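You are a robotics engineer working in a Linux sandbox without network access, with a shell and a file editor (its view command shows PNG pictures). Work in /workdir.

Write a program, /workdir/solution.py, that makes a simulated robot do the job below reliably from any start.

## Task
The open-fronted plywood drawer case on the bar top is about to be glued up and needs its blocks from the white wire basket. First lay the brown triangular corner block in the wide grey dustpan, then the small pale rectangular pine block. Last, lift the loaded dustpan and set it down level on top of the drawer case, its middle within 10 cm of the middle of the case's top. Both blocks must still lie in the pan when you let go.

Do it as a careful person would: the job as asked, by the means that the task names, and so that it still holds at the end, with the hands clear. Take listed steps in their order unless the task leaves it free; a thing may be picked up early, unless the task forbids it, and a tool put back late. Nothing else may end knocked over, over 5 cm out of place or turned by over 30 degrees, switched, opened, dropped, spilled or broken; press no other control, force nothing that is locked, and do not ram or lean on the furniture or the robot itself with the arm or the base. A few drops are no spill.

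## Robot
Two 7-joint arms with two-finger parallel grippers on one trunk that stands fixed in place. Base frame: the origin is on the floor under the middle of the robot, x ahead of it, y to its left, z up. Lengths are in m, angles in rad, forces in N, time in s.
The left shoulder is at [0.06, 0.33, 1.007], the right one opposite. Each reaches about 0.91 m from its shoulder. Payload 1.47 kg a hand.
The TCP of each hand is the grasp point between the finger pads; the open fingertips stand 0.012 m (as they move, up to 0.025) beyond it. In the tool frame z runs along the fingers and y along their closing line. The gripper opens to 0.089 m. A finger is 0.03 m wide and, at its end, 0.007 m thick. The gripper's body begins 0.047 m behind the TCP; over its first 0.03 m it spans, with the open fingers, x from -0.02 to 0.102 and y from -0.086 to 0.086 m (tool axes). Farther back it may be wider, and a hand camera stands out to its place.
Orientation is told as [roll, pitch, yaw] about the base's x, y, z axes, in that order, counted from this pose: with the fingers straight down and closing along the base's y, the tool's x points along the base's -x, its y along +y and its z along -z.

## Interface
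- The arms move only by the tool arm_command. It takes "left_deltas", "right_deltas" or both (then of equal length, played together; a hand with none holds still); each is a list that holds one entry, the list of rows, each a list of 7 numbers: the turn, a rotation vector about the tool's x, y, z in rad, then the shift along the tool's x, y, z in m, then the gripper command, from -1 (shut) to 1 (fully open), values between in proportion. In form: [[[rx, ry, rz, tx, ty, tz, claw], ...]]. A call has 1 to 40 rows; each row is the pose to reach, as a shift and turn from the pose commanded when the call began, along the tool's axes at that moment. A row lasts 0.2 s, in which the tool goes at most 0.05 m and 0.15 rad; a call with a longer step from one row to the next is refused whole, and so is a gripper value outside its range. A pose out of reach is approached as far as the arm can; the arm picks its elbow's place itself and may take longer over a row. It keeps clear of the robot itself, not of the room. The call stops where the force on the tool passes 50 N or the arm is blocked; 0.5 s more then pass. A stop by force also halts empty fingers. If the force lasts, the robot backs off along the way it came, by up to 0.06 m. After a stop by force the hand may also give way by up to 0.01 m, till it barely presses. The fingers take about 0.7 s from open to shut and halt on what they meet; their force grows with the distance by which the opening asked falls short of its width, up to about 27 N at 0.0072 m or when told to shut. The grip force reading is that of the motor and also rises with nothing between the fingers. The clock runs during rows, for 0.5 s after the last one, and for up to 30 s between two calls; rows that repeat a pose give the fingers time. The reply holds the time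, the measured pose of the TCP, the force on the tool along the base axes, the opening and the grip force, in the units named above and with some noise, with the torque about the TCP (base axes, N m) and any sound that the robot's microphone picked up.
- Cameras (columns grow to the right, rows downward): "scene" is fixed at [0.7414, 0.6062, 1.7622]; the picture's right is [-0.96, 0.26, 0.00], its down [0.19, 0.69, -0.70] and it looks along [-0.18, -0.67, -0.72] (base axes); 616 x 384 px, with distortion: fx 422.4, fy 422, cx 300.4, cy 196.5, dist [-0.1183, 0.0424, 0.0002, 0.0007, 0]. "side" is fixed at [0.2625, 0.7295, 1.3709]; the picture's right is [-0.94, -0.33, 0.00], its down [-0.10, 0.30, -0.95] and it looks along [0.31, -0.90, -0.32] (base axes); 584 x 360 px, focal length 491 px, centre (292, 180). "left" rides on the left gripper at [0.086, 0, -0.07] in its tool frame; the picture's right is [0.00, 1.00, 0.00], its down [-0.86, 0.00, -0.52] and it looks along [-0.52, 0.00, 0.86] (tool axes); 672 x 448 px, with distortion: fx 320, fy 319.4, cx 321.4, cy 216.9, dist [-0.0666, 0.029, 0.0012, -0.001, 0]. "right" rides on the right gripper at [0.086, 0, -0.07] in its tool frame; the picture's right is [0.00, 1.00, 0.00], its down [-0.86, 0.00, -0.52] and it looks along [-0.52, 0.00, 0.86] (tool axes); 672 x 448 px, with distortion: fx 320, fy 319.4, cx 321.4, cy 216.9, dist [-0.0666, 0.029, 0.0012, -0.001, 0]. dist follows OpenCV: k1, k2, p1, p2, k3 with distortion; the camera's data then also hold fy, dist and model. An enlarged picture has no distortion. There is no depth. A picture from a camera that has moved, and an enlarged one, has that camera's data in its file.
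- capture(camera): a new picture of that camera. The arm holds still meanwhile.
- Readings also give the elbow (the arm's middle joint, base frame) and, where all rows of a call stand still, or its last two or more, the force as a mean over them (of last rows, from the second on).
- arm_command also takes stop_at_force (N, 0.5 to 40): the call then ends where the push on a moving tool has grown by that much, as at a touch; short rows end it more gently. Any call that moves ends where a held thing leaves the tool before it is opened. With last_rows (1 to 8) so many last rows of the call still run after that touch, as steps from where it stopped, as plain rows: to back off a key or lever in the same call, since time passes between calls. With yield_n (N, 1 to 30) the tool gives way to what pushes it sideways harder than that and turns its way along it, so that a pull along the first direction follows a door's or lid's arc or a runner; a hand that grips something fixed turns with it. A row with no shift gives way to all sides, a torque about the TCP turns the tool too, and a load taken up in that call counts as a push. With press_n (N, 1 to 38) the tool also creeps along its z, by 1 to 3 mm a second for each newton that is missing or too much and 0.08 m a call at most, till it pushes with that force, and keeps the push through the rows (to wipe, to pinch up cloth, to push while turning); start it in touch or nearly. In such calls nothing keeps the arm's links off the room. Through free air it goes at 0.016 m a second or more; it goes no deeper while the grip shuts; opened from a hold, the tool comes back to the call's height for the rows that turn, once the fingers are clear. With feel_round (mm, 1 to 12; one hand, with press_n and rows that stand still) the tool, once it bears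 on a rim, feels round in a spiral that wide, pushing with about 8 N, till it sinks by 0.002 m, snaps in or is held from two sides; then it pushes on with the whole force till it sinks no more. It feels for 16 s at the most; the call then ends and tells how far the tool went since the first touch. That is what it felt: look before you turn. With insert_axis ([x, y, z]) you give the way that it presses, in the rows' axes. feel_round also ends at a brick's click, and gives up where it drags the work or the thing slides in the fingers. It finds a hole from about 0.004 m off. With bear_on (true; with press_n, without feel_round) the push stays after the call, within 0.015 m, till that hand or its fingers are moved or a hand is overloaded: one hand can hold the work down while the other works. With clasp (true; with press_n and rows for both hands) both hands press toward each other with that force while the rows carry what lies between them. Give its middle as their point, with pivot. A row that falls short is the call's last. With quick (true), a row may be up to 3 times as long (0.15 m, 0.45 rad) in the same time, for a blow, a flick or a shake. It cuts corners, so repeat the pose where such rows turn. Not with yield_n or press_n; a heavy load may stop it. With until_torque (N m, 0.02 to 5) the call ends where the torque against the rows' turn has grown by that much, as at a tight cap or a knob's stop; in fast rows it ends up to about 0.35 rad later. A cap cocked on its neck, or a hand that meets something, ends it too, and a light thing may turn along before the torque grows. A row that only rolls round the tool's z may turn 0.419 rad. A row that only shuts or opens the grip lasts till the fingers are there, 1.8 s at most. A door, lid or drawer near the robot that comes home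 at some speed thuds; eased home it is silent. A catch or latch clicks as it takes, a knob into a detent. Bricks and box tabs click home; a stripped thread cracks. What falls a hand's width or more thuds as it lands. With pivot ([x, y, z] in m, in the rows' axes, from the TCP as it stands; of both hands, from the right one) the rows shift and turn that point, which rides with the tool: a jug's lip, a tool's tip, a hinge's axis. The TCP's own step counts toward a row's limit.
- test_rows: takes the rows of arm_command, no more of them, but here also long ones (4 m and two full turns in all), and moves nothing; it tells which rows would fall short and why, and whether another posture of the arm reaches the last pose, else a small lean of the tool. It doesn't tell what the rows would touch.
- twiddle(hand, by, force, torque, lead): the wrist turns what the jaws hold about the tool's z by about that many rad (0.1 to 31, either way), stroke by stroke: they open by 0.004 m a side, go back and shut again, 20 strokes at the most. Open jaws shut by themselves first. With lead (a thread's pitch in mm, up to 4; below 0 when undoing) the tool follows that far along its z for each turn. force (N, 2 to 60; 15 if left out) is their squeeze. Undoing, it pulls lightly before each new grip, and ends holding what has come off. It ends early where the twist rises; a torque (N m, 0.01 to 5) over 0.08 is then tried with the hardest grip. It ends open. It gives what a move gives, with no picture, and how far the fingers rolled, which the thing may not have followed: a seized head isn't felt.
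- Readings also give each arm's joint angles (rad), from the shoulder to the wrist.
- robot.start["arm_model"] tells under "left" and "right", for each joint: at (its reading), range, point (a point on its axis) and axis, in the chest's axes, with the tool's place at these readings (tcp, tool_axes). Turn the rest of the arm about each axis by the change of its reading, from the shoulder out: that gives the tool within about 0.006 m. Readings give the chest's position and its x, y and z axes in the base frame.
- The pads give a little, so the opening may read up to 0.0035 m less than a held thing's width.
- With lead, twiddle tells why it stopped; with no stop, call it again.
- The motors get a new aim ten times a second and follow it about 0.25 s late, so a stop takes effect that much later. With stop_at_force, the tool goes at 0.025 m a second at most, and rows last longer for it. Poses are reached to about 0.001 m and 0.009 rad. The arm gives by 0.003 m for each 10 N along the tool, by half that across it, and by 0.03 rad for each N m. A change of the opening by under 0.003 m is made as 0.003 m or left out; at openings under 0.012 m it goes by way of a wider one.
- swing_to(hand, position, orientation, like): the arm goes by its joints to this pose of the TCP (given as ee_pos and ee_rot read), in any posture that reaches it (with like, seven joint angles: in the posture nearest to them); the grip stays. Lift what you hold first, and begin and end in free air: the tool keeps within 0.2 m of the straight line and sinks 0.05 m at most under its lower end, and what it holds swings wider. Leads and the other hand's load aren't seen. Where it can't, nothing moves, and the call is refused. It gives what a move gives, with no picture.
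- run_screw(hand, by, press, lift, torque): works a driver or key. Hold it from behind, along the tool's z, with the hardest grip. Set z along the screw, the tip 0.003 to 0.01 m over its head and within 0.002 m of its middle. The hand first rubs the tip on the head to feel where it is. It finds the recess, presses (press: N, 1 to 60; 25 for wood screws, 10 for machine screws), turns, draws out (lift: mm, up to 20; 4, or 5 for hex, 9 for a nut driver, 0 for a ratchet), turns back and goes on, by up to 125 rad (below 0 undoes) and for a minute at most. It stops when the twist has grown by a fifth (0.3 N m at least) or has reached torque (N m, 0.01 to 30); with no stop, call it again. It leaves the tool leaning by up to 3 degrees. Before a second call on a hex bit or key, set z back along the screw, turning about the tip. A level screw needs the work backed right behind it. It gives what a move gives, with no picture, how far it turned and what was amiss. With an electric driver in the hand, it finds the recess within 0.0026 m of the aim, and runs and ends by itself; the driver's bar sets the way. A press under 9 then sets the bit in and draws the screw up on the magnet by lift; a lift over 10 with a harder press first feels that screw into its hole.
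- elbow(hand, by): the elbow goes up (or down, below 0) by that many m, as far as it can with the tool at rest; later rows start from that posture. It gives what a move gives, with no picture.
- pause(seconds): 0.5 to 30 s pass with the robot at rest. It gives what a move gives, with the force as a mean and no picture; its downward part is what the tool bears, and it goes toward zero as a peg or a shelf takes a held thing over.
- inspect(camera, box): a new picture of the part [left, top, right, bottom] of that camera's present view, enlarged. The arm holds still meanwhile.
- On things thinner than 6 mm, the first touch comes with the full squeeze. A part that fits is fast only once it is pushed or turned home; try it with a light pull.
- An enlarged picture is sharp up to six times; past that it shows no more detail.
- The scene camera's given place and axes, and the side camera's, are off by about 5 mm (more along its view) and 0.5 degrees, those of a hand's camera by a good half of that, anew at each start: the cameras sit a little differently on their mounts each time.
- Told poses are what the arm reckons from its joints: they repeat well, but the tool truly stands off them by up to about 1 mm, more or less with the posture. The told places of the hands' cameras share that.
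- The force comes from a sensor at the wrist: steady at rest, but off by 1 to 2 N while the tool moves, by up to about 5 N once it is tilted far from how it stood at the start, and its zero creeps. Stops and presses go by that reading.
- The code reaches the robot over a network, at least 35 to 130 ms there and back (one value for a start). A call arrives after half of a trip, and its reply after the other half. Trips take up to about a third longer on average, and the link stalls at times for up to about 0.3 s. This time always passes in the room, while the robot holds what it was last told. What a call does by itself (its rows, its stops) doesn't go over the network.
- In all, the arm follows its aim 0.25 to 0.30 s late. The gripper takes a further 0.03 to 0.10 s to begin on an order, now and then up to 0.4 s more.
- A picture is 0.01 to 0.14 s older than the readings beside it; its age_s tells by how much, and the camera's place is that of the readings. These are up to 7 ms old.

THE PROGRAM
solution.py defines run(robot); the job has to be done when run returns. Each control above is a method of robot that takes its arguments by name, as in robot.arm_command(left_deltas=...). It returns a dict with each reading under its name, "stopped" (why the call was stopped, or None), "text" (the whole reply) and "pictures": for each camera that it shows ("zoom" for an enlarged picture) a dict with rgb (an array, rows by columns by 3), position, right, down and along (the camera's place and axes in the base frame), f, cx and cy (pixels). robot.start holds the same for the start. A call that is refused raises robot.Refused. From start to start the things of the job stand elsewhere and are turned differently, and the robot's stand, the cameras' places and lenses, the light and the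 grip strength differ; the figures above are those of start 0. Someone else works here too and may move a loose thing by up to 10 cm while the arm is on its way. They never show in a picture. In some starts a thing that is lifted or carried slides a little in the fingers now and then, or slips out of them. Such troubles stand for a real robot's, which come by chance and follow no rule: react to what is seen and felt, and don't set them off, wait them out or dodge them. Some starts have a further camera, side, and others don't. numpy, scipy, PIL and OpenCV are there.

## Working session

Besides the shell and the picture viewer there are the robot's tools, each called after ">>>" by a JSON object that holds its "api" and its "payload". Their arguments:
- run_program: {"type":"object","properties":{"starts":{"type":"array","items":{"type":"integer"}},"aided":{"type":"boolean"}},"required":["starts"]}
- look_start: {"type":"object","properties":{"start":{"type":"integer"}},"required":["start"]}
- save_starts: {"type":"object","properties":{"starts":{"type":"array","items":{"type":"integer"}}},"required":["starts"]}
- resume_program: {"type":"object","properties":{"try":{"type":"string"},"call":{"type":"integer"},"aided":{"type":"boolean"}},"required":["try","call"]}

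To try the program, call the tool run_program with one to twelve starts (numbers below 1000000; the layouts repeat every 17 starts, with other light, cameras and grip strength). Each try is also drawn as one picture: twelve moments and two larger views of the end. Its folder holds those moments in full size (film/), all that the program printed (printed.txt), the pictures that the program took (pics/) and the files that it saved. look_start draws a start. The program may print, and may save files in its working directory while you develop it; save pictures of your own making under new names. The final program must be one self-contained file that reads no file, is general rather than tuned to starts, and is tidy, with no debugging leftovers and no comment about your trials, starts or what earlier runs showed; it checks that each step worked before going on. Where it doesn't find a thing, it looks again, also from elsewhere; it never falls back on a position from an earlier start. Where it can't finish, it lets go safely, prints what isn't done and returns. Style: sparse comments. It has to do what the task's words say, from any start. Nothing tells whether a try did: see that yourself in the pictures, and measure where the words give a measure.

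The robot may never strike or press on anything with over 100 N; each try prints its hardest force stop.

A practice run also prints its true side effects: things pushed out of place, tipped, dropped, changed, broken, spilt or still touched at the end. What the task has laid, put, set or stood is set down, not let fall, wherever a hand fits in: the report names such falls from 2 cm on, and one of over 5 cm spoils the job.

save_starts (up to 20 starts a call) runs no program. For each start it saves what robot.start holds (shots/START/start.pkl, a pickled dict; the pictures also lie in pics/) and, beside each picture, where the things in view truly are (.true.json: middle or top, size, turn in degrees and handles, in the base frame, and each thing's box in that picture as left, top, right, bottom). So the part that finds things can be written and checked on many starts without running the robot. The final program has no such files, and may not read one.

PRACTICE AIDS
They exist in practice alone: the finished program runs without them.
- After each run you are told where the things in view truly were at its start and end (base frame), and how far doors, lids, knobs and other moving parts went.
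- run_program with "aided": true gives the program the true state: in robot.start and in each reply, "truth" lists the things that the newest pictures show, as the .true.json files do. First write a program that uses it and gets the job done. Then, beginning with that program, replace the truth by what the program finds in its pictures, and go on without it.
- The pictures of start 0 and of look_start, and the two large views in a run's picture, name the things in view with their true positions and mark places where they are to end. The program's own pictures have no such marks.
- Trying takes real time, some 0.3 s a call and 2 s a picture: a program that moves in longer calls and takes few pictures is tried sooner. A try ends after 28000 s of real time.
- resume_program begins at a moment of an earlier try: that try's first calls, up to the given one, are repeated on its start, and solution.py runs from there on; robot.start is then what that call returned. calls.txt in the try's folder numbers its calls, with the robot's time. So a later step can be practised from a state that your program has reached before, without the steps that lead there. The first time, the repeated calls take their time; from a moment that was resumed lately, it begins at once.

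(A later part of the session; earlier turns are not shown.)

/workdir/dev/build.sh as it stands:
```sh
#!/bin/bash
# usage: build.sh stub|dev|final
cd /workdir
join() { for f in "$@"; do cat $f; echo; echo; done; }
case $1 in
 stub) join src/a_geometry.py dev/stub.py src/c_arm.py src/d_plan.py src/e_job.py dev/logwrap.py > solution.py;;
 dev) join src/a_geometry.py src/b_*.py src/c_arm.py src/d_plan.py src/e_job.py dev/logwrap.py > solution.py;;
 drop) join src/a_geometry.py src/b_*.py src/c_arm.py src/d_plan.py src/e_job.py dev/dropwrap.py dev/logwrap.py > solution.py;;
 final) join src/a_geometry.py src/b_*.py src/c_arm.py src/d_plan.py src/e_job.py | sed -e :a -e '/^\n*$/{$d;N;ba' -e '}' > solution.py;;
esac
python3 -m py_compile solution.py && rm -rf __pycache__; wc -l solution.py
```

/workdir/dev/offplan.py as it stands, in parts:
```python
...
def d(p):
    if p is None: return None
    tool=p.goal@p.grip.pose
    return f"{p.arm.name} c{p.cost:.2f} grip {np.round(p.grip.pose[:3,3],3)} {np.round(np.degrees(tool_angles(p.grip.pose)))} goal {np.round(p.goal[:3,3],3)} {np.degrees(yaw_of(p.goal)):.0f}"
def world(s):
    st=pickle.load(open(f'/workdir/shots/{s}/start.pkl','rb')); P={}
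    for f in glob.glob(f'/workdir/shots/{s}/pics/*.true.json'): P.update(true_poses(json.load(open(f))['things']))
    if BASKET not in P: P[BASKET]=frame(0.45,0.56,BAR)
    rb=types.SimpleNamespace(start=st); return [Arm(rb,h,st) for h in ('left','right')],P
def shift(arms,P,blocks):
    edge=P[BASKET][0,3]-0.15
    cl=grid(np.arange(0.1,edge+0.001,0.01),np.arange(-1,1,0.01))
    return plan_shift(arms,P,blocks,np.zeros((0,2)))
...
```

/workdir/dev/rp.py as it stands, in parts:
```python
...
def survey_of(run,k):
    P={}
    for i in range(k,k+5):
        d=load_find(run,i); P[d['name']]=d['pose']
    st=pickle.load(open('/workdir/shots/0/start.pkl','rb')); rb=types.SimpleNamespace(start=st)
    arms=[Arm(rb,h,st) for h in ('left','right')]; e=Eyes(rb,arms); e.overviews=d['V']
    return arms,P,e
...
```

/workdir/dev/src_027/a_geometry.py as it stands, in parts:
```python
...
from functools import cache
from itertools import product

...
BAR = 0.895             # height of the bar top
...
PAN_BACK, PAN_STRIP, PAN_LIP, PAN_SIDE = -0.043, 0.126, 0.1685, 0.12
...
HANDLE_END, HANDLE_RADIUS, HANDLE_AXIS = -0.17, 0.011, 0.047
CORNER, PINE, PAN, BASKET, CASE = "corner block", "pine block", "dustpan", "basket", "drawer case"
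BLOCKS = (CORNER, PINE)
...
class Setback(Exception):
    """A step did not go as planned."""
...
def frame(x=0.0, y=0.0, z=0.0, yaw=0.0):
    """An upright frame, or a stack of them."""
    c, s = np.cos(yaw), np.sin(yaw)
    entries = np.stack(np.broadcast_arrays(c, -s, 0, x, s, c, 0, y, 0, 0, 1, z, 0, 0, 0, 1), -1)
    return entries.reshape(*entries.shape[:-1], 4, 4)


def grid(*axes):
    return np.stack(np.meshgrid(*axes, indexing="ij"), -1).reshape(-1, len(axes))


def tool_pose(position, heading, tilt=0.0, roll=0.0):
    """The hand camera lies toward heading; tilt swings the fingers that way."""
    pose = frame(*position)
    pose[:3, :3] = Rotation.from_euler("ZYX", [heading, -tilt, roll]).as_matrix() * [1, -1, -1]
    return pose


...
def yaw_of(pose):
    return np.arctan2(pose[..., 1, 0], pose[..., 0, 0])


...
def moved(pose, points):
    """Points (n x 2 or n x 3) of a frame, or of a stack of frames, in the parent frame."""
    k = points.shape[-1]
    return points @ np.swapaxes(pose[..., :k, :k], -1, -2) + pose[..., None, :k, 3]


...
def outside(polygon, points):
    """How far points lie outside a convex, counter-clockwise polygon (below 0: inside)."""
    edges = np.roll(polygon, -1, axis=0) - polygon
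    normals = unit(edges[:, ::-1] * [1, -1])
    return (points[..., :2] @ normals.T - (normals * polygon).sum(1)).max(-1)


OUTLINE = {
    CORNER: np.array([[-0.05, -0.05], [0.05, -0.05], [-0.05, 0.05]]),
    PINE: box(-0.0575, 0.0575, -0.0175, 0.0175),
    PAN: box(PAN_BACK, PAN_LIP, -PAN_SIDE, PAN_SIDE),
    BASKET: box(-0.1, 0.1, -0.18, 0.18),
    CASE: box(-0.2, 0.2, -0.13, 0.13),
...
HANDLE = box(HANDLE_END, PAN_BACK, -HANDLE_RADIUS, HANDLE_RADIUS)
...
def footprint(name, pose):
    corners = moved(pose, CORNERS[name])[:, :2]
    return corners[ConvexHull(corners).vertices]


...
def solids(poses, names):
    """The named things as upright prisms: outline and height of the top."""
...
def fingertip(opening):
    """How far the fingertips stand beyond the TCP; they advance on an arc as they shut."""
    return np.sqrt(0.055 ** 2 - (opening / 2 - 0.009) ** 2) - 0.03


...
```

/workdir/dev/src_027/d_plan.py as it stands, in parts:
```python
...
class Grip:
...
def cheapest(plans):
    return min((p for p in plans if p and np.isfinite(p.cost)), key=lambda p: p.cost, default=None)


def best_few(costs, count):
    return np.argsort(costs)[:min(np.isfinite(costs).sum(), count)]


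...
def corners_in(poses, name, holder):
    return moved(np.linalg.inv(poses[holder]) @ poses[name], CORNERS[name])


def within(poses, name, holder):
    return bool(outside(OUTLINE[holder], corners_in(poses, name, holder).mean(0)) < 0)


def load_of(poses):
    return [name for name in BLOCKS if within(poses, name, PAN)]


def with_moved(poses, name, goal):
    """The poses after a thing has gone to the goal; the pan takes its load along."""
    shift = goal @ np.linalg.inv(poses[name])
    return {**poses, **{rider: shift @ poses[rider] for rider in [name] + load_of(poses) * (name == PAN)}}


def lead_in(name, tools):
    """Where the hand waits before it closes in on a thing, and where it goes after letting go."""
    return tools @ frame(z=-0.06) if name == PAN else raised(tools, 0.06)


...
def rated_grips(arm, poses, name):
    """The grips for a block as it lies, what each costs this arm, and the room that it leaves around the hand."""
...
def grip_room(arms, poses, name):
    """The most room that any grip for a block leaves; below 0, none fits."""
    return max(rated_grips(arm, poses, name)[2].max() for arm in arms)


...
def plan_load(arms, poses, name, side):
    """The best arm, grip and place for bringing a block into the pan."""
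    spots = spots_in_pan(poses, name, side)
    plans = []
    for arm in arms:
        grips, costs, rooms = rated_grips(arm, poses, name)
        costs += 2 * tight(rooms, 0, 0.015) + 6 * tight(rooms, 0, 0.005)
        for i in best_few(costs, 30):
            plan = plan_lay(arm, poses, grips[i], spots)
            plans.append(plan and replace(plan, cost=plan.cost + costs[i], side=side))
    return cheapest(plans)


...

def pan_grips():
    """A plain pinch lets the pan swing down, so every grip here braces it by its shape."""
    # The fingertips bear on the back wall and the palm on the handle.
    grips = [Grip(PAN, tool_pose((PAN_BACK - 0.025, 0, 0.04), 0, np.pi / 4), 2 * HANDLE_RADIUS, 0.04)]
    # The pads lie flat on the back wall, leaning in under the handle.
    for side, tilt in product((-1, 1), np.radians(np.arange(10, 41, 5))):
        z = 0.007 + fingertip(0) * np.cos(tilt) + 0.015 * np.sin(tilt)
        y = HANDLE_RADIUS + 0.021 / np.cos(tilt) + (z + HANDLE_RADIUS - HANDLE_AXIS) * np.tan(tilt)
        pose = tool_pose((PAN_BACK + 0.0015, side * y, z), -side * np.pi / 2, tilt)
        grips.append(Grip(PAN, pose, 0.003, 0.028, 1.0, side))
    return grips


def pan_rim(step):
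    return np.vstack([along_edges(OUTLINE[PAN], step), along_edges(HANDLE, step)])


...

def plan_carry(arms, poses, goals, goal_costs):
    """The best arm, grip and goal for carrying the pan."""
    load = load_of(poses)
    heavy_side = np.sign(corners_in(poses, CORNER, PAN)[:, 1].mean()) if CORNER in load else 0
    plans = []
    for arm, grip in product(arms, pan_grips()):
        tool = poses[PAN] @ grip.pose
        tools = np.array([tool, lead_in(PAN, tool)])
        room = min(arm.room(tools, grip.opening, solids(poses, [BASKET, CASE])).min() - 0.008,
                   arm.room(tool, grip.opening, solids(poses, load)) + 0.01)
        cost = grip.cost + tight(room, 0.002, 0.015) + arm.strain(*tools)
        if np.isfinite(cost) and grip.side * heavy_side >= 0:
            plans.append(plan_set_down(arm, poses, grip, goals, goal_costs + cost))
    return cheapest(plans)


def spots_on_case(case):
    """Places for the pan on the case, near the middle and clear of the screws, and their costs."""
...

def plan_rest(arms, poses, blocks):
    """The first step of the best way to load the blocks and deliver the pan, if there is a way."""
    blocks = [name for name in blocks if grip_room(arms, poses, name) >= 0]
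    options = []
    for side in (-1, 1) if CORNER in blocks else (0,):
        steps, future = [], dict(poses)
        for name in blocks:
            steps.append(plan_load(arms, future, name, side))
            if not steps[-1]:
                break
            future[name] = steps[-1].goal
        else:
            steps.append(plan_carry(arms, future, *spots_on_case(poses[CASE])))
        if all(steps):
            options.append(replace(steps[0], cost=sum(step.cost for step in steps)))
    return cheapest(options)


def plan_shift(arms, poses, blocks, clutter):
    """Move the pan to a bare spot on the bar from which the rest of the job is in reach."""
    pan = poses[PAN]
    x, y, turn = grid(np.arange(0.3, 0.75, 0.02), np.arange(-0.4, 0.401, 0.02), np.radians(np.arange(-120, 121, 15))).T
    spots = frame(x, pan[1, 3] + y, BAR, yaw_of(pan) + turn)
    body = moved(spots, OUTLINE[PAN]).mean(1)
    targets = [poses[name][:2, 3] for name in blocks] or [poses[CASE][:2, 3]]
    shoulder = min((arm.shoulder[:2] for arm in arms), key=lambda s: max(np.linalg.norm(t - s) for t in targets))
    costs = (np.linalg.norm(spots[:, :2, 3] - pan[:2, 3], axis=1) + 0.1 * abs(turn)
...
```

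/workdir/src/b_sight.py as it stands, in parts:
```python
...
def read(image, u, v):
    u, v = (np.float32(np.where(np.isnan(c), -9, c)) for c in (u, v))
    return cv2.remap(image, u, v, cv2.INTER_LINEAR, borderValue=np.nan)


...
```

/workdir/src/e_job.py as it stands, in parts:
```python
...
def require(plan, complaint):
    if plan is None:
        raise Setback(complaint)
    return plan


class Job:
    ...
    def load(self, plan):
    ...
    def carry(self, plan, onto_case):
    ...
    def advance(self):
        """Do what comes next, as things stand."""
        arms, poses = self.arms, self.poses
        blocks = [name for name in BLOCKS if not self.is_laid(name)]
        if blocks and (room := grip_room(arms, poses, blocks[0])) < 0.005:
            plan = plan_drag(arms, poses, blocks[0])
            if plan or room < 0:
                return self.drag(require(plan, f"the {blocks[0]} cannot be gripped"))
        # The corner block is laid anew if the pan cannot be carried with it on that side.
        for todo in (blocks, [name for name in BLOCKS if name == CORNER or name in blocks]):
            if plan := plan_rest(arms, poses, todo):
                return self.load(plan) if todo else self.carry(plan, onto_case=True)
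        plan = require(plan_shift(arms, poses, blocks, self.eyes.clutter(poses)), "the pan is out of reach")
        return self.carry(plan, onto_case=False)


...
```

View /workdir/dev/m1.png

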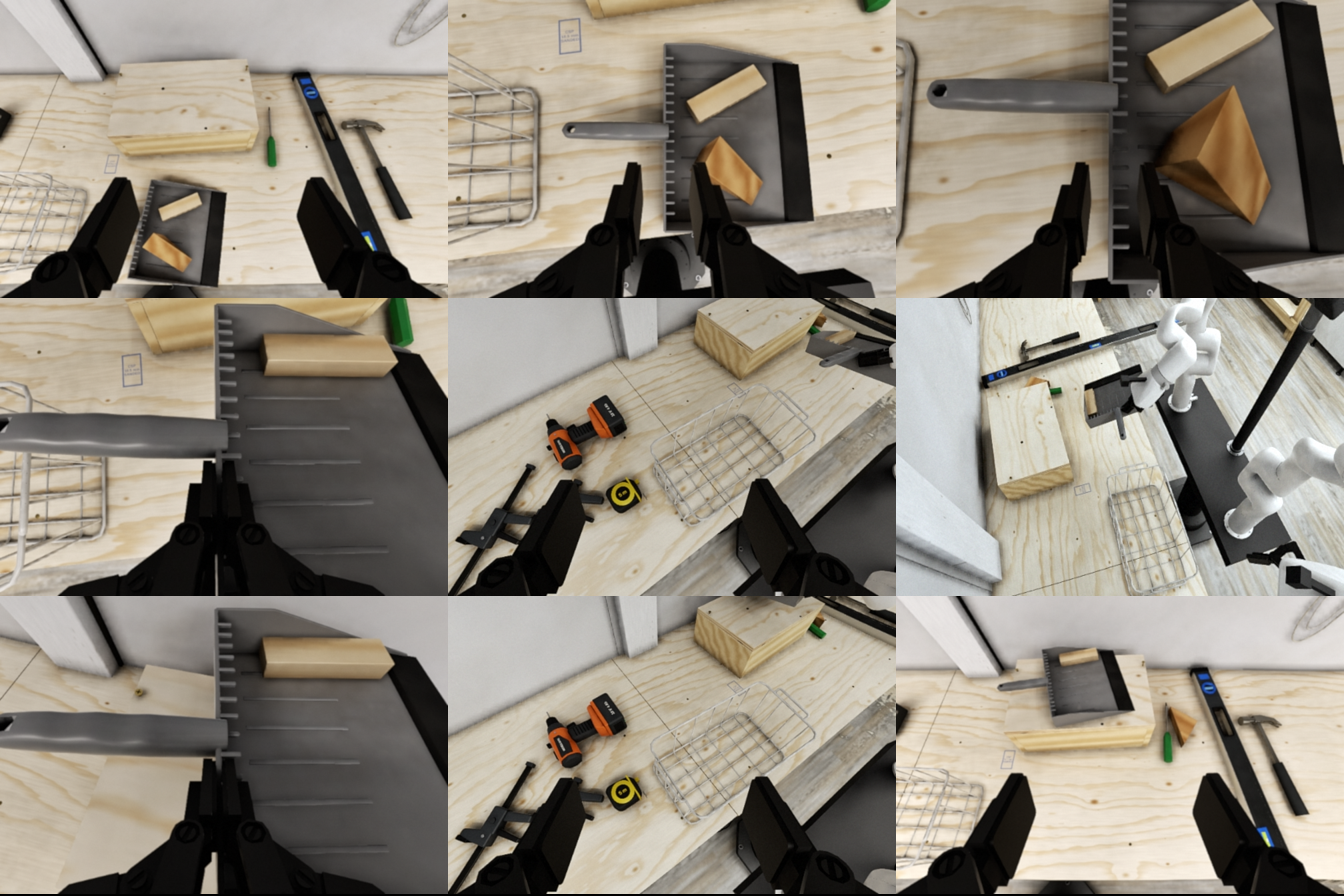

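```bash
cd /workdir; cat dev/offplan.py; cat dev/rp.py; for f in runs/02[0-8]*/log.txt; do s=$(echo $f | sed 's/.*start\([0-9]*\).*/\1/'); grep '^### carry' $f | while read l; do echo "L$((s%17)) $(echo $l | cut -c11-130)"; done; done | sort -V | awk '{$2="";print}' | cut -c1-140
```

```text
import sys, time, pickle, json, glob, types
import numpy as np
exec(''.join(open(f'/workdir/src/{n}.py').read() for n in ('a_geometry','c_arm','d_plan')))
NAMES={'corner block':CORNER,'pine block':PINE,'dustpan':PAN,'freezer basket':BASKET,'plywood drawer case':CASE}
def true_poses(things):
    return {NAMES[t['name']]:frame(t['centre'][0],t['centre'][1],t['foot_top_z'][0],np.radians(t['yaw'])) for t in things if t['name'] in NAMES}
def d(p):
    if p is None: return None
    tool=p.goal@p.grip.pose
    return f"{p.arm.name} c{p.cost:.2f} grip {np.round(p.grip.pose[:3,3],3)} {np.round(np.degrees(tool_angles(p.grip.pose)))} goal {np.round(p.goal[:3,3],3)} {np.degrees(yaw_of(p.goal)):.0f}"
def world(s):
    st=pickle.load(open(f'/workdir/shots/{s}/start.pkl','rb')); P={}
    for f in glob.glob(f'/workdir/shots/{s}/pics/*.true.json'): P.update(true_poses(json.load(open(f))['things']))
    if BASKET not in P: P[BASKET]=frame(0.45,0.56,BAR)
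    rb=types.SimpleNamespace(start=st); return [Arm(rb,h,st) for h in ('left','right')],P
def shift(arms,P,blocks):
    edge=P[BASKET][0,3]-0.15
    cl=grid(np.arange(0.1,edge+0.001,0.01),np.arange(-1,1,0.01))
    return plan_shift(arms,P,blocks,np.zeros((0,2)))
if __name__=='__main__':
  for s in [0,1,2,3,4,5,6,7,8,9,10,12,13,14,15,16]:
    arms,P=world(s)
    t=time.time(); side=plan_rest(arms,P,[CORNER,PINE]); print('==',s,side and side.side,round(time.time()-t,2))
    if side is None:
        t=time.time(); p=shift(arms,P,[CORNER,PINE]); print('  shift',np.round(P[PAN][:2,3],3),round(np.degrees(yaw_of(P[PAN]))),d(p),round(time.time()-t,2))
        if not p: continue
        P=with_moved(P,PAN,p.goal); side=plan_rest(arms,P,[CORNER,PINE])
    for n in (CORNER,PINE):
        p=plan_rest(arms,P,list(BLOCKS)[n==PINE:]); print('  ',n[:4],d(p)); P[n]=p.goal
    print('   deli',d(plan_carry(arms,P,*spots_on_case(P[CASE]))))
"""replay planning from a logged survey: rp.py RUN k(first find of the survey)"""
import sys; sys.path.insert(0,'/workdir/dev')
import types
exec(open('/workdir/dev/w.py').read().split("if __name__")[0])
exec(''.join(open(f'/workdir/src/{n}.py').read() for n in ('c_arm','d_plan')))
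def survey_of(run,k):
    P={}
    for i in range(k,k+5):
        d=load_find(run,i); P[d['name']]=d['pose']
    st=pickle.load(open('/workdir/shots/0/start.pkl','rb')); rb=types.SimpleNamespace(start=st)
    arms=[Arm(rb,h,st) for h in ('left','right')]; e=Eyes(rb,arms); e.overviews=d['V']
    return arms,P,e
if __name__=='__main__':
  for k in sys.argv[2:]:
    arms,P,e=survey_of(sys.argv[1],int(k)); nb=cl=e.clutter(P)
    pc0=plan_carry; pr0=plan_rest; log=[]
    def plan_carry(arms,poses,goals,c):
        r=pc0(arms,poses,goals,c)
        if len(goals)==1: log.append([np.round(goals[0][:2,3],2).tolist(),round(np.degrees(yaw_of(goals[0]))),bool(r)])
        return r
    r=plan_shift(arms,P,[CORNER,PINE],cl); print(k,r and r.goal[:2,3],len(log),log[:40])
    plan_carry=pc0
    for arm,grip in []:
        tool=P[PAN]@grip.pose; tools=np.array([tool,lead_in(PAN,tool)])
        print(arm.name,grip.side,np.round(np.degrees(tool_angles(grip.pose))),'room',arm.room(tools,grip.opening,solids(P,[BASKET,CASE])).round(3),'strain',np.round(arm.strain(*tools),2),[np.round(x,2) for x in arm.wrist(tools)[1]])
    im=np.full((400,760,3),255,np.uint8); px=lambda p:np.int32(np.c_[380-p[:,1]*400,420-p[:,0]*400])
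    for p in px(nb): cv2.circle(im,tuple(map(int,p)),2,(180,180,180),-1)
    for p in px(cl): cv2.circle(im,tuple(map(int,p)),2,(0,0,0),-1)
    for n in P: cv2.polylines(im,[px(footprint(n,P[n]))],True,(0,0,255))
    cv2.imwrite('/workdir/dev/m1.png',im)
L0  right cost 0.58 grip [-0.068 0. 0.04 ] [ 0. 45. 0.] open 0.040 goal [ 0.52 -0.258 0.895] 89 () {'onto_case': Fal
L0  right cost 0.69 grip [-0.068 0. 0.04 ] [ 0. 45. 0.] open 0.040 goal [ 0.828 -0.103 1.035] 3 () {'onto_case': Tru
L1  right cost 1.76 grip [-0.041 -0.032 0.033] [90. 10. 0.] open 0.028 goal [ 0.34 -0.353 0.895] -5 () {'onto_case':
L1  right cost 1.93 grip [-0.041 -0.038 0.035] [90. 40. -0.] open 0.028 goal [ 0.819 -0.41 1.035] -93 () {'onto_case
L2  right cost 1.05 grip [-0.068 0. 0.04 ] [ 0. 45. 0.] open 0.040 goal [ 0.821 -0.106 1.035] -4 () {'onto_case': Tr
L3  left cost 1.52 grip [-0.041 -0.038 0.035] [90. 40. -0.] open 0.028 goal [0.826 0.134 1.035] -87 () {'onto_case':
L3  left cost 1.58 grip [-0.041 -0.038 0.035] [90. 40. -0.] open 0.028 goal [0.827 0.135 1.035] -88 () {'onto_case':
L3  left cost 1.59 grip [-0.041 -0.038 0.035] [90. 40. -0.] open 0.028 goal [0.828 0.135 1.035] -88 () {'onto_case':
L4  left cost 0.17 grip [-0.068 0. 0.04 ] [ 0. 45. 0.] open 0.040 goal [0.787 0.171 1.035] 4 () {'onto_case': True}
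L5  right cost 0.38 grip [-0.068 0. 0.04 ] [ 0. 45. 0.] open 0.040 goal [ 0.821 -0.078 1.035] -2 () {'onto_case': Tr
L5  right cost 1.33 grip [-0.041 -0.032 0.033] [90. 10. 0.] open 0.028 goal [ 0.48 -0.132 0.895] -38 () {'onto_case'
L6  right cost 0.87 grip [-0.068 0. 0.04 ] [ 0. 45. 0.] open 0.040 goal [ 0.835 -0.188 1.035] -7 () {'onto_case': Tr
L6  right cost 0.87 grip [-0.068 0. 0.04 ] [ 0. 45. 0.] open 0.040 goal [ 0.838 -0.189 1.035] -6 () {'onto_case': Tr
L7  right cost 0.75 grip [-0.068 0. 0.04 ] [ 0. 45. 0.] open 0.040 goal [ 0.802 -0.165 1.035] -21 () {'onto_case': T
L7  right cost 0.75 grip [-0.068 0. 0.04 ] [ 0. 45. 0.] open 0.040 goal [ 0.804 -0.164 1.035] -21 () {'onto_case': T
L8  right cost 0.81 grip [-0.068 0. 0.04 ] [ 0. 45. 0.] open 0.040 goal [ 0.814 -0.062 1.035] -3 () {'onto_case': Tr
L9  right cost 3.23 grip [-0.041 0.038 0.035] [-90. 40. 0.] open 0.028 goal [ 0.876 -0.217 1.035] 92 () {'onto_case'
L9  right cost 3.28 grip [-0.041 0.038 0.035] [-90. 40. 0.] open 0.028 goal [ 0.867 -0.215 1.035] 92 () {'onto_case'
L9  right cost 3.33 grip [-0.041 0.038 0.035] [-90. 40. 0.] open 0.028 goal [ 0.869 -0.219 1.035] 92 () {'onto_case'
L10  right cost 0.63 grip [-0.068 0. 0.04 ] [ 0. 45. 0.] open 0.040 goal [ 0.56 -0.255 0.895] 90 () {'onto_case': Fal
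L10  right cost 0.64 grip [-0.068 0. 0.04 ] [ 0. 45. 0.] open 0.040 goal [ 0.56 -0.256 0.895] 90 () {'onto_case': Fal
L10  right cost 0.82 grip [-0.068 0. 0.04 ] [ 0. 45. 0.] open 0.040 goal [ 0.864 -0.244 1.035] -12 () {'onto_case': T
L10  right cost 0.91 grip [-0.068 0. 0.04 ] [ 0. 45. 0.] open 0.040 goal [ 0.868 -0.243 1.035] -12 () {'onto_case': T
L12  left cost 0.17 grip [-0.068 0. 0.04 ] [ 0. 45. 0.] open 0.040 goal [0.794 0.245 1.035] 4 () {'onto_case': True}
L13  right cost 1.29 grip [-0.068 0. 0.04 ] [ 0. 45. 0.] open 0.040 goal [ 0.857 -0.207 1.035] -8 () {'onto_case': Tr
L13  right cost 1.29 grip [-0.068 0. 0.04 ] [ 0. 45. 0.] open 0.040 goal [ 0.857 -0.211 1.035] -8 () {'onto_case': Tr
L14  right cost 0.16 grip [-0.068 0. 0.04 ] [ 0. 45. 0.] open 0.040 goal [ 0.847 -0.226 1.035] 5 () {'onto_case': Tru
L14  right cost 0.57 grip [-0.068 0. 0.04 ] [ 0. 45. 0.] open 0.040 goal [ 0.44 -0.107 0.895] -5 () {'onto_case': Fal
L15  right cost 2.41 grip [-0.041 -0.038 0.035] [90. 40. -0.] open 0.028 goal [ 0.805 -0.296 1.035] -97 () {'onto_cas
```

>>> {"api": "save_starts", "payload": {"starts": [45]}}

```text
shots/45: start.pkl, pics/000_scene.true.json, pics/000_right.true.json, pics/000_left.true.json, pics/000_side.true.json
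```

```bash
cd /workdir; cat > dev/offplan2.py <<'P'
exec(open('/workdir/dev/offplan.py').read().split("if __name__")[0])
pc0=plan_carry; G=pan_grips()
def plan_carry(arms,poses,goals,c):
    global pan_grips
    pan_grips=(lambda:G[:1]) if load_of(poses) else (lambda:G)
    return pc0(arms,poses,goals,c)
for s in [1,3,9,15,16,45,0,5,10,14]:
    arms,P=world(s)
    t=time.time(); side=plan_rest(arms,P,[CORNER,PINE]); print('==',s,side and round(side.cost,1),'pan',np.round(P[PAN][:2,3],3),round(np.degrees(yaw_of(P[PAN]))),'case',P[CASE][:2,3],'basket',P[BASKET][:2,3])
    if side is None:
        t=time.time(); p=shift(arms,P,[CORNER,PINE]); print('  shift',d(p),round(time.time()-t,2))
        if not p: continue
        P=with_moved(P,PAN,p.goal)
    for n in (CORNER,PINE):
        p=plan_rest(arms,P,list(BLOCKS)[n==PINE:]); P[n]=p.goal
    print('   deli',d(plan_carry(arms,P,*spots_on_case(P[CASE]))))
P
python3 dev/offplan2.py
```

```text
== 1 None pan [ 0.417 -0.456] -80 case [ 0.815 -0.454] basket [0.4  0.01]
  shift None 29.59
== 3 None pan [0.453 0.087] -70 case [0.828 0.095] basket [0.45 0.56]
  shift right c1.22 grip [-0.041 -0.032  0.033] [90. 10.  0.] goal [0.46  0.087 0.895] -40 2.67
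   deli right c1.69 grip [-0.068  0.     0.04 ] [ 0. 45.  0.] goal [0.791 0.08  1.035] 22
== 9 None pan [ 0.55  -0.211] -174 case [ 0.885 -0.18 ] basket [0.55 0.21]
  shift right c1.63 grip [-0.041  0.032  0.033] [-90.  10.  -0.] goal [ 0.5   -0.211  0.895] 96 1.52
   deli right c0.76 grip [-0.068  0.     0.04 ] [ 0. 45.  0.] goal [ 0.845 -0.181  1.035] 2
== 15 None pan [ 0.412 -0.47 ] 7 case [ 0.798 -0.34 ] basket [0.4  0.01]
  shift right c1.53 grip [-0.041  0.032  0.033] [-90.  10.  -0.] goal [ 0.4   -0.41   0.895] 82 1.88
   deli right c0.99 grip [-0.068  0.     0.04 ] [ 0. 45.  0.] goal [ 0.758 -0.334  1.035] -8
== 16 None pan [ 0.453 -0.199] -100 case [ 0.821 -0.163] basket [0.491 0.257]
  shift right c1.40 grip [-0.041 -0.032  0.033] [90. 10.  0.] goal [ 0.42  -0.099  0.895] -40 3.11
   deli right c0.41 grip [-0.068  0.     0.04 ] [ 0. 45.  0.] goal [ 0.781 -0.165  1.035] 3
== 45 10.6 pan [ 0.493 -0.231] -97 case [ 0.835 -0.169] basket [0.492 0.301]
   deli right c1.18 grip [-0.068  0.     0.04 ] [ 0. 45.  0.] goal [ 0.795 -0.171  1.035] 3
== 0 None pan [ 0.523 -0.42 ] 74 case [ 0.867 -0.101] basket [0.55 0.16]
  shift right c0.61 grip [-0.068  0.     0.04 ] [ 0. 45.  0.] goal [ 0.5   -0.26   0.895] 89 0.52
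   deli right c0.72 grip [-0.068  0.     0.04 ] [ 0. 45.  0.] goal [ 0.827 -0.103  1.035] 3
== 5 None pan [ 0.507 -0.092] -83 case [ 0.861 -0.077] basket [0.489 0.303]
  shift right c1.53 grip [-0.041 -0.032  0.033] [90. 10.  0.] goal [ 0.48  -0.052  0.895] -8 1.38
   deli right c0.19 grip [-0.068  0.     0.04 ] [ 0. 45.  0.] goal [ 0.821 -0.076  1.035] -2
== 10 None pan [ 0.57  -0.378] 90 case [ 0.903 -0.253] basket [0.55 0.16]
  shift right c0.64 grip [-0.068  0.     0.04 ] [ 0. 45.  0.] goal [ 0.56  -0.258  0.895] 90 0.49
   deli right c0.81 grip [-0.068  0.     0.04 ] [ 0. 45.  0.] goal [ 0.864 -0.245  1.035] -12
== 14 None pan [ 0.533 -0.248] -65 case [ 0.888 -0.223] basket [0.55 0.26]
  shift right c0.58 grip [-0.068  0.     0.04 ] [ 0. 45.  0.] goal [ 0.44  -0.108  0.895] -5 0.68
   deli right c0.16 grip [-0.068  0.     0.04 ] [ 0. 45.  0.] goal [ 0.848 -0.226  1.035] 5
```

```bash
cd /workdir; cat > dev/l1.py <<'P'
exec(open('/workdir/dev/offplan.py').read().split("if __name__")[0])
pc0=plan_carry; G=pan_grips()
def plan_carry(arms,poses,goals,c):
    global pan_grips
    pan_grips=(lambda:G[:1]) if load_of(poses) else (lambda:G)
    return pc0(arms,poses,goals,c)
arms,P=world(1); sp=spots_on_case(P[CASE])
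for yaw in range(-180,180,15):
    row=''
    for x in (0.36,0.42,0.48,0.54):
        for y in np.arange(-0.7,-0.15,0.05):
            T=frame(x,y,BAR,np.radians(yaw)); Q=with_moved(P,PAN,T)
            rim=moved(T,pan_rim(0.03))
            ok=moved(T,OUTLINE[PAN])[:,0].min()>0.3-0.025 and outside(footprint(BASKET,P[BASKET]),rim).min()>0.05 and outside(footprint(CASE,P[CASE]),rim).min()>0.03
            if not ok: row+=' '; continue
            pan_grips=lambda:G[:1]; a=pc0(arms,Q,*sp)
            pan_grips=lambda:G; b=pc0(arms,P,T[None],0.0)
            row+='#' if a and b else 'd' if a else 's' if b else '.'
        row+='|'
    print(f'{yaw:5d}',row)
P
python3 dev/l1.py
```

```text
 -180            |           |s   ssss   |s          |
 -165            |           |  ssssss   |           |
 -150            |           |           |           |
 -135            |           |sss###ss   |           |
 -120            |           |#####ss    |s          |
 -105            |           |####sss    |#          |
  -90            |####sss    |####sss    |           |
  -75            |#####ss    |#####ss    |           |
  -60            |#ssssss    |##         |           |
  -45            |#sssssss   |#          |           |
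  -30            |#sssssss   |           |           |
  -15 ##ssssss   |##ssssss   |           |           |
    0 ###sssss   |###sssss   |     sss   |           |
   15 ddddsss    |ddd##ss    |           |           |
   30            |ddddd#     |           |           |
   45            |dddddd     |           |           |
   60            |.ddddd     |           |           |
   75            |s.dddd     |...ddd     |           |
   90            |sss#ddd    |....ddd    |           |
  105            |           |ssssss     |           |
  120            |           |ssssss     |           |
  135            |           |ssssss     |           |
  150            |           |           |..         |
  165            |           |ss ssss    |.          |
```

```bash
cd /workdir; cat > dev/l1.py <<'P'
exec(open('/workdir/dev/offplan.py').read().split("if __name__")[0])
G=pan_grips()
arms,P=world(1); sp=spots_on_case(P[CASE]); print({k:np.round(v[:2,3],3) for k,v in P.items()})
for T in (P[PAN],frame(0.42,-0.52,BAR,np.radians(-80)),frame(0.42,-0.5,BAR,np.radians(20))):
    Q=with_moved(P,PAN,T); print('--',T[:2,3])
    for arm in arms:
        for n in BLOCKS:
            g,c,r=rated_grips(arm,Q,n); print(arm.name,n,np.isfinite(c).sum(),(r>0).sum(),r.max().round(3),d(plan_load([arm],Q,n,1)))
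    for side in (-1,1):
        F=dict(Q)
        for n in BLOCKS:
            p=plan_load(arms,F,n,side)
            if p: F[n]=p.goal
        pan_grips=lambda:G[:1]; print(side,d(plan_carry(arms,F,*sp)))
P
python3 dev/l1.py
```

```text
{'corner block': array([ 0.4 , -0.06]), 'dustpan': array([ 0.417, -0.456]), 'pine block': array([0.4 , 0.08]), 'drawer case': array([ 0.815, -0.454]), 'basket': array([0.4 , 0.01])}
-- [ 0.417 -0.456]
left corner block 120 54 0.022 None
left pine block 1020 152 0.012 None
right corner block 60 34 0.022 right c1.09 grip [-0.025 -0.025  0.024] [135. -10.   0.] goal [ 0.495 -0.495  0.898] -65
right pine block 824 160 0.012 right c1.85 grip [-0.035  0.     0.029] [ 0. -5.  0.] goal [ 0.462 -0.479  0.898] 25
-1 None
1 None
-- [ 0.42 -0.52]
left corner block 120 54 0.022 None
left pine block 1020 152 0.012 None
right corner block 60 34 0.022 right c1.21 grip [-0.025 -0.025  0.024] [135. -10.   0.] goal [ 0.498 -0.559  0.898] -65
right pine block 824 160 0.012 right c1.87 grip [-0.035  0.     0.029] [ 0. -5.  0.] goal [ 0.465 -0.543  0.898] 25
-1 right c1.60 grip [-0.068  0.     0.04 ] [ 0. 45.  0.] goal [ 0.775 -0.452  1.035] -3
1 right c1.60 grip [-0.068  0.     0.04 ] [ 0. 45.  0.] goal [ 0.775 -0.452  1.035] -3
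-- [ 0.42 -0.5 ]
left corner block 120 54 0.022 None
left pine block 1020 152 0.012 None
right corner block 60 34 0.022 right c1.36 grip [-0.025 -0.025  0.024] [135. -10.   0.] goal [ 0.434 -0.451  0.898] 125
right pine block 824 160 0.012 right c1.88 grip [-0.035  0.     0.029] [ 0. -5.  0.] goal [ 0.462 -0.527  0.898] -85
-1 right c0.26 grip [-0.068  0.     0.04 ] [ 0. 45.  0.] goal [ 0.775 -0.452  1.035] -3
1 right c0.26 grip [-0.068  0.     0.04 ] [ 0. 45.  0.] goal [ 0.775 -0.452  1.035] -3
```

```bash
cd /workdir; cp -r src dev/src_029; python3 - <<'P'
def sub(f,a,b):
    s=open(f).read(); assert s.count(a)==1,(f,a); open(f,'w').write(s.replace(a,b))
f='src/d_plan.py'
sub(f,'''def pan_grips():
    """A plain pinch lets the pan swing down, so every grip here braces it by its shape."""
    # The fingertips bear on the back wall and the palm on the handle.
    grips = [Grip(PAN, tool_pose((PAN_BACK - 0.025, 0, 0.04), 0, np.pi / 4), 2 * HANDLE_RADIUS, 0.04)]
    # The pads lie flat on the back wall, leaning in under the handle.
    for side, tilt in product((-1, 1), np.radians(np.arange(10, 41, 5))):
        z = 0.007 + fingertip(0) * np.cos(tilt) + 0.015 * np.sin(tilt)
        y = HANDLE_RADIUS + 0.021 / np.cos(tilt) + (z + HANDLE_RADIUS - HANDLE_AXIS) * np.tan(tilt)
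        pose = tool_pose((PAN_BACK + 0.0015, side * y, z), -side * np.pi / 2, tilt)
        grips.append(Grip(PAN, pose, 0.003, 0.028, 1.0, side))
    return grips
''','''def wall_grip(side, tilt):
    """The pads lie flat on the pan's back wall, leaning in under the handle."""
    z = 0.007 + fingertip(0) * np.cos(tilt) + 0.015 * np.sin(tilt)
    y = HANDLE_RADIUS + 0.021 / np.cos(tilt) + (z + HANDLE_RADIUS - HANDLE_AXIS) * np.tan(tilt)
    return Grip(PAN, tool_pose((PAN_BACK + 0.0015, side * y, z), -side * np.pi / 2, tilt), 0.003, 0.028, 1.0, side)


# A plain pinch lets the pan swing down; in this grip the fingertips bear on the back wall and the palm on the handle.
BY_HANDLE = [Grip(PAN, tool_pose((PAN_BACK - 0.025, 0, 0.04), 0, np.pi / 4), 2 * HANDLE_RADIUS, 0.04)]
ANY_GRIP = BY_HANDLE + [wall_grip(side, np.radians(tilt)) for side in (-1, 1) for tilt in range(10, 41, 5)]
''')
sub(f,'''def plan_carry(arms, poses, goals, goal_costs):''','''def plan_carry(arms, poses, grips, goals, goal_costs):''')
sub(f,'''    plans = []
    for arm, grip in product(arms, pan_grips()):
        tool = poses[PAN] @ grip.pose
        tools = np.array([tool, lead_in(PAN, tool)])
        room = min(arm.room(tools, grip.opening, solids(poses, [BASKET, CASE])).min() - 0.008,
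''','''    beside = solids(poses, [BASKET] if within(poses, PAN, CASE) else [BASKET, CASE])
    plans = []
    for arm, grip in product(arms, grips):
        tool = poses[PAN] @ grip.pose
        tools = np.array([tool, lead_in(PAN, tool)])
        room = min(arm.room(tools, grip.opening, beside).min() - 0.008,
''')
sub(f,'''def plan_rest(arms, poses, blocks):
    """The first step of the best way to load the blocks and deliver the pan, if there is a way."""
''','''def plan_rest(arms, poses, blocks, grips):
    """The first step of the best way to load the blocks and deliver the pan, if there is a way."""
    if blocks and within(poses, PAN, CASE):
        return None
''')
sub(f,"steps.append(plan_carry(arms, future, *spots_on_case(poses[CASE])))","steps.append(plan_carry(arms, future, grips, *spots_on_case(poses[CASE])))")
s=open(f).read(); i=s.index('def plan_shift')
s=s[:i]+'''def spots_on_bar(arms, poses, blocks, clutter):
    """Bare places for the pan, the handiest first and no two alike."""
    pan = poses[PAN]
    x, y, turn = grid(np.arange(0.3, 0.75, 0.02), np.arange(-0.4, 0.41, 0.02), np.radians(np.arange(-120, 121, 15))).T
    spots = frame(x, pan[1, 3] + y, BAR, yaw_of(pan) + turn)
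    body = moved(spots, OUTLINE[PAN])
    costs = np.linalg.norm(spots[:, :2, 3] - pan[:2, 3], axis=1) + 0.1 * abs(turn)
    for name in blocks:
        able = [arm for arm in arms if grip_room([arm], poses, name) >= 0] or arms
        distance = np.min([np.linalg.norm(body.mean(1) - arm.shoulder[:2], axis=1) for arm in able], axis=0)
        costs += 2 * np.maximum(distance - 0.62, 0)
    # The bar is taken to begin just before the nearest thing that stands on it.
    front = min(footprint(name, poses[name])[:, 0].min() for name in (BASKET, PAN))
    costs[body[..., 0].min(1) < front - 0.025] = np.inf
    clutter = clutter[clutter[:, 0] > front]
    rim = moved(spots, pan_rim(0.03))
    for name in set(poses) - {PAN, *load_of(poses)}:
        costs[outside(footprint(name, poses[name]), rim).min(1) < (0.05 if name == BASKET else 0.03)] = np.inf
    for i in best_few(costs, len(costs)):
        if (np.isfinite(costs[i]) and (outside(body[i], clutter) > 0).all()
                and (outside(moved(spots[i], HANDLE), clutter) > 0.02).all()):
            costs[(np.hypot(x - x[i], y - y[i]) < 0.05) & (abs(turn - turn[i]) < 0.3)] = np.inf
            yield spots[i]


def plan_shift(arms, poses, blocks, grips, clutter):
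    """Move the pan to a spot on the bar from which the rest of the job is well in reach."""
    on_case, plans = spots_on_case(poses[CASE]), []
    for spot in islice(spots_on_bar(arms, poses, blocks, clutter), 80):
        future = with_moved(poses, PAN, spot)
        plan = plan_carry(arms, poses, grips if load_of(poses) else ANY_GRIP, spot[None], 0.0)
        if plan and plan_carry(arms, future, grips, *on_case) and (rest := plan_rest(arms, future, blocks, grips)):
            plans.append(replace(plan, cost=plan.cost + rest.cost))
        if len(plans) == 4:
            break
    return cheapest(plans)
'''
open(f,'w').write(s)
sub('src/a_geometry.py','from itertools import product','from itertools import islice, product')
sub('src/e_job.py','''        # The corner block is laid anew if the pan cannot be carried with it on that side.
        for todo in (blocks, [name for name in BLOCKS if name == CORNER or name in blocks]):
            if plan := plan_rest(arms, poses, todo):
                return self.load(plan) if todo else self.carry(plan, onto_case=True)
        plan = require(plan_shift(arms, poses, blocks, self.eyes.clutter(poses)), "the pan is out of reach")
        return self.carry(plan, onto_case=False)
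''','''        # A pan that is held by its wall can jolt its load out, so it is rather shifted to where the handle serves.
        for grips in (BY_HANDLE, ANY_GRIP):
            # The corner block is laid anew if the pan cannot be carried with it on that side.
            for todo in (blocks, [name for name in BLOCKS if name == CORNER or name in blocks]):
                if plan := plan_rest(arms, poses, todo, grips):
                    return self.load(plan) if todo else self.carry(plan, onto_case=True)
            if plan := plan_shift(arms, poses, blocks, grips, self.eyes.clutter(poses)):
                return self.carry(plan, onto_case=False)
        raise Setback("the pan is out of reach")
''')
P
cat > dev/offplan3.py <<'P'
"""plan every layout from a logged first survey (real clutter map)"""
exec(open('/workdir/dev/rp.py').read().split("if __name__=='__main__':\n  for k")[0])
def d(p): return p and f"{p.arm.name[0]} c{p.cost:.1f} {'wall' if p.grip.side else 'handle'} goal {np.round(p.goal[:2,3],2)} {np.degrees(yaw_of(p.goal)):.0f}"
seen={}
for r in sorted(glob.glob('/workdir/runs/02[0-28]_*')):
    s=int(r.split('start')[1]); seen[s%17]=r.split('/')[-1]
for L,r in sorted(seen.items()):
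    if len(sys.argv)>1 and str(L) not in sys.argv[1:]: continue
    arms,P,e=survey_of(r,1); cl=e.clutter(P); s=f'L{L} pan {np.round(P[PAN][:2,3],2)} {np.degrees(yaw_of(P[PAN])):.0f}'
    if not plan_rest(arms,P,list(BLOCKS),BY_HANDLE):
        t=time.time(); p=plan_shift(arms,P,list(BLOCKS),BY_HANDLE,cl); s+=f' SHIFT {d(p)} {time.time()-t:.0f}s'
        if not p: print(s); continue
        P=with_moved(P,PAN,p.goal)
    for n in BLOCKS:
        p=plan_rest(arms,P,list(BLOCKS)[n==PINE:],BY_HANDLE); P[n]=p.goal; s+=f' | {p.arm.name[0]} c{p.cost:.1f} x{corners_in(P,n,PAN)[:,0].max():.3f}'
    print(s,'|',d(plan_rest(arms,P,[],BY_HANDLE)),flush=True)
P
python3 dev/offplan3.py
```

```text
L0 pan [ 0.52 -0.42] 74 SHIFT r c6.8 handle goal [ 0.52 -0.26] 89 1s | l c6.2 x0.106 | l c3.4 x0.109 | r c0.7 handle goal [ 0.83 -0.1 ] 4
L1 pan [ 0.42 -0.45] -80 SHIFT r c4.5 wall goal [ 0.44 -0.55] -80 4s | r c3.4 x0.113 | r c2.4 x0.109 | r c0.5 handle goal [ 0.78 -0.45] -2
L2 pan [ 0.51 -0.13] 93 | l c3.5 x0.113 | l c2.7 x0.108 | r c1.1 handle goal [ 0.82 -0.11] -4
L3 pan [0.45 0.09] -70 SHIFT r c4.2 wall goal [ 0.5  -0.01] -70 3s | l c3.1 x0.113 | l c2.1 x0.109 | l c0.5 handle goal [0.79 0.09] 2
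L4 pan [0.43 0.07] -2 | l c3.0 x0.113 | l c1.9 x0.109 | l c0.2 handle goal [0.79 0.17] 4
L5 pan [ 0.51 -0.09] -83 SHIFT r c4.4 wall goal [ 0.44 -0.07] -23 3s | l c3.0 x0.113 | l c2.1 x0.109 | r c0.3 handle goal [ 0.82 -0.08] -2
L6 pan [ 0.48 -0.19] 100 | l c4.8 x0.111 | l c3.3 x0.108 | r c0.9 handle goal [ 0.83 -0.19] -7
L7 pan [ 0.47 -0.26] 77 | l c6.9 x0.107 | l c4.5 x0.110 | r c0.7 handle goal [ 0.8  -0.17] -21
L8 pan [ 0.52 -0.27] 90 | l c7.9 x0.106 | l c5.0 x0.118 | r c0.8 handle goal [ 0.81 -0.06] -3
L9 pan [ 0.55 -0.21] -174 SHIFT r c7.2 wall goal [ 0.48 -0.23] 66 2s | l c5.4 x0.107 | l c2.8 x0.107 | r c0.5 handle goal [ 0.85 -0.18] 2
L10 pan [ 0.57 -0.38] 90 SHIFT r c7.8 handle goal [ 0.5  -0.22] -15 2s | l c6.7 x0.113 | l c3.4 x0.103 | r c0.2 handle goal [ 0.86 -0.24] -12
L12 pan [ 0.43 -0.01] 8 | l c3.1 x0.113 | l c2.0 x0.109 | l c0.2 handle goal [0.79 0.24] 4
L13 pan [ 0.5 -0.3] 94 | l c7.8 x0.113 | l c4.5 x0.110 | r c1.3 handle goal [ 0.86 -0.21] -8
L14 pan [ 0.53 -0.25] -65 SHIFT r c4.4 handle goal [ 0.44 -0.11] -5 2s | l c3.8 x0.107 | l c2.3 x0.107 | r c0.2 handle goal [ 0.85 -0.23] 5
L15 pan [ 0.42 -0.47] 7 SHIFT r c4.5 wall goal [ 0.44 -0.57] 22 4s | r c3.2 x0.113 | r c2.1 x0.109 | r c0.3 handle goal [ 0.76 -0.33] -7
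```

```bash
cd /workdir; dev/build.sh dev; awk 'length>120' src/*.py
```

```text
1365 solution.py
```

>>> {"api": "resume_program", "payload": {"try": "029_start28", "call": 201, "aided": true}}

```text
start 28: the program ran to its end; ended at 615 s after 105 calls; force stops 0; side effects: none; picture: runs/031_start28/film.png
truly, at the start (base frame, m): corner block middle [0.493, 0.232, 0.92], turned -92.0 degrees; dustpan middle [0.493, -0.231, 0.927], turned -97.0 degrees; pine block middle [0.496, 0.371, 0.91], turned -2.0 degrees; plywood drawer case middle [0.835, -0.169, 0.965], turned 93.0 degrees; freezer basket middle [0.492, 0.301, 0.98], turned -2.0 degrees; normal program button middle [0.35, 0.069, 0.815], slid to -0.0 (shut 0.0, open 0.002); heavy program button middle [0.35, 0.092, 0.815], slid to -0.0 (shut 0.0, open 0.002); eco program button middle [0.35, 0.045, 0.815], slid to -0.0 (shut 0.0, open 0.002); glass program button middle [0.35, 0.022, 0.815], slid to -0.0 (shut 0.0, open 0.002); rapid program button middle [0.35, -0.002, 0.815], slid to -0.0 (shut 0.0, open 0.002); rinse program button middle [0.35, -0.025, 0.815], slid to -0.0 (shut 0.0, open 0.002); cancel button middle [0.35, -0.075, 0.815], slid to -0.0 (shut 0.0, open 0.002); cross head screwdriver middle [0.77, -0.443, 0.908], turned -4.0 degrees; dishwasher start button middle [0.35, -0.17, 0.819], slid to -0.0 (shut 0.0, open 0.002)
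truly, at the end (base frame, m): corner block middle [0.864, -0.181, 1.059], turned 169.0 degrees; dustpan middle [0.798, -0.169, 1.068], turned 3.0 degrees; pine block middle [0.859, -0.064, 1.05], turned 3.0 degrees; plywood drawer case middle [0.835, -0.169, 0.965], turned 93.0 degrees; freezer basket middle [0.492, 0.302, 0.98], turned -2.0 degrees; started nail middle [0.717, -0.235, 1.035], slid to 0.02 (shut 0.0, open 0.02)
truly, parts that move: normal program button slides from 0 (shut) to 2 (open) mm: -0 at the start, -0 to -0 on the way, -0 at the end; heavy program button slides from 0 (shut) to 2 (open) mm: -0 at the start, -0 to -0 on the way, -0 at the end; eco program button slides from 0 (shut) to 2 (open) mm: -0 at the start, -0 to -0 on the way, -0 at the end; glass program button slides from 0 (shut) to 2 (open) mm: -0 at the start, -0 to -0 on the way, -0 at the end; rapid program button slides from 0 (shut) to 2 (open) mm: -0 at the start, -0 to -0 on the way, -0 at the end; rinse program button slides from 0 (shut) to 2 (open) mm: -0 at the start, -0 to -0 on the way, -0 at the end; cancel button slides from 0 (shut) to 2 (open) mm: -0 at the start, -0 to -0 on the way, -0 at the end; dishwasher start button slides from 0 (shut) to 2 (open) mm: -0 at the start, -0 to -0 on the way, -0 at the end
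[16] carry dustpan
[105] Done: both blocks lie in the pan, which stands on the middle of the case.
```

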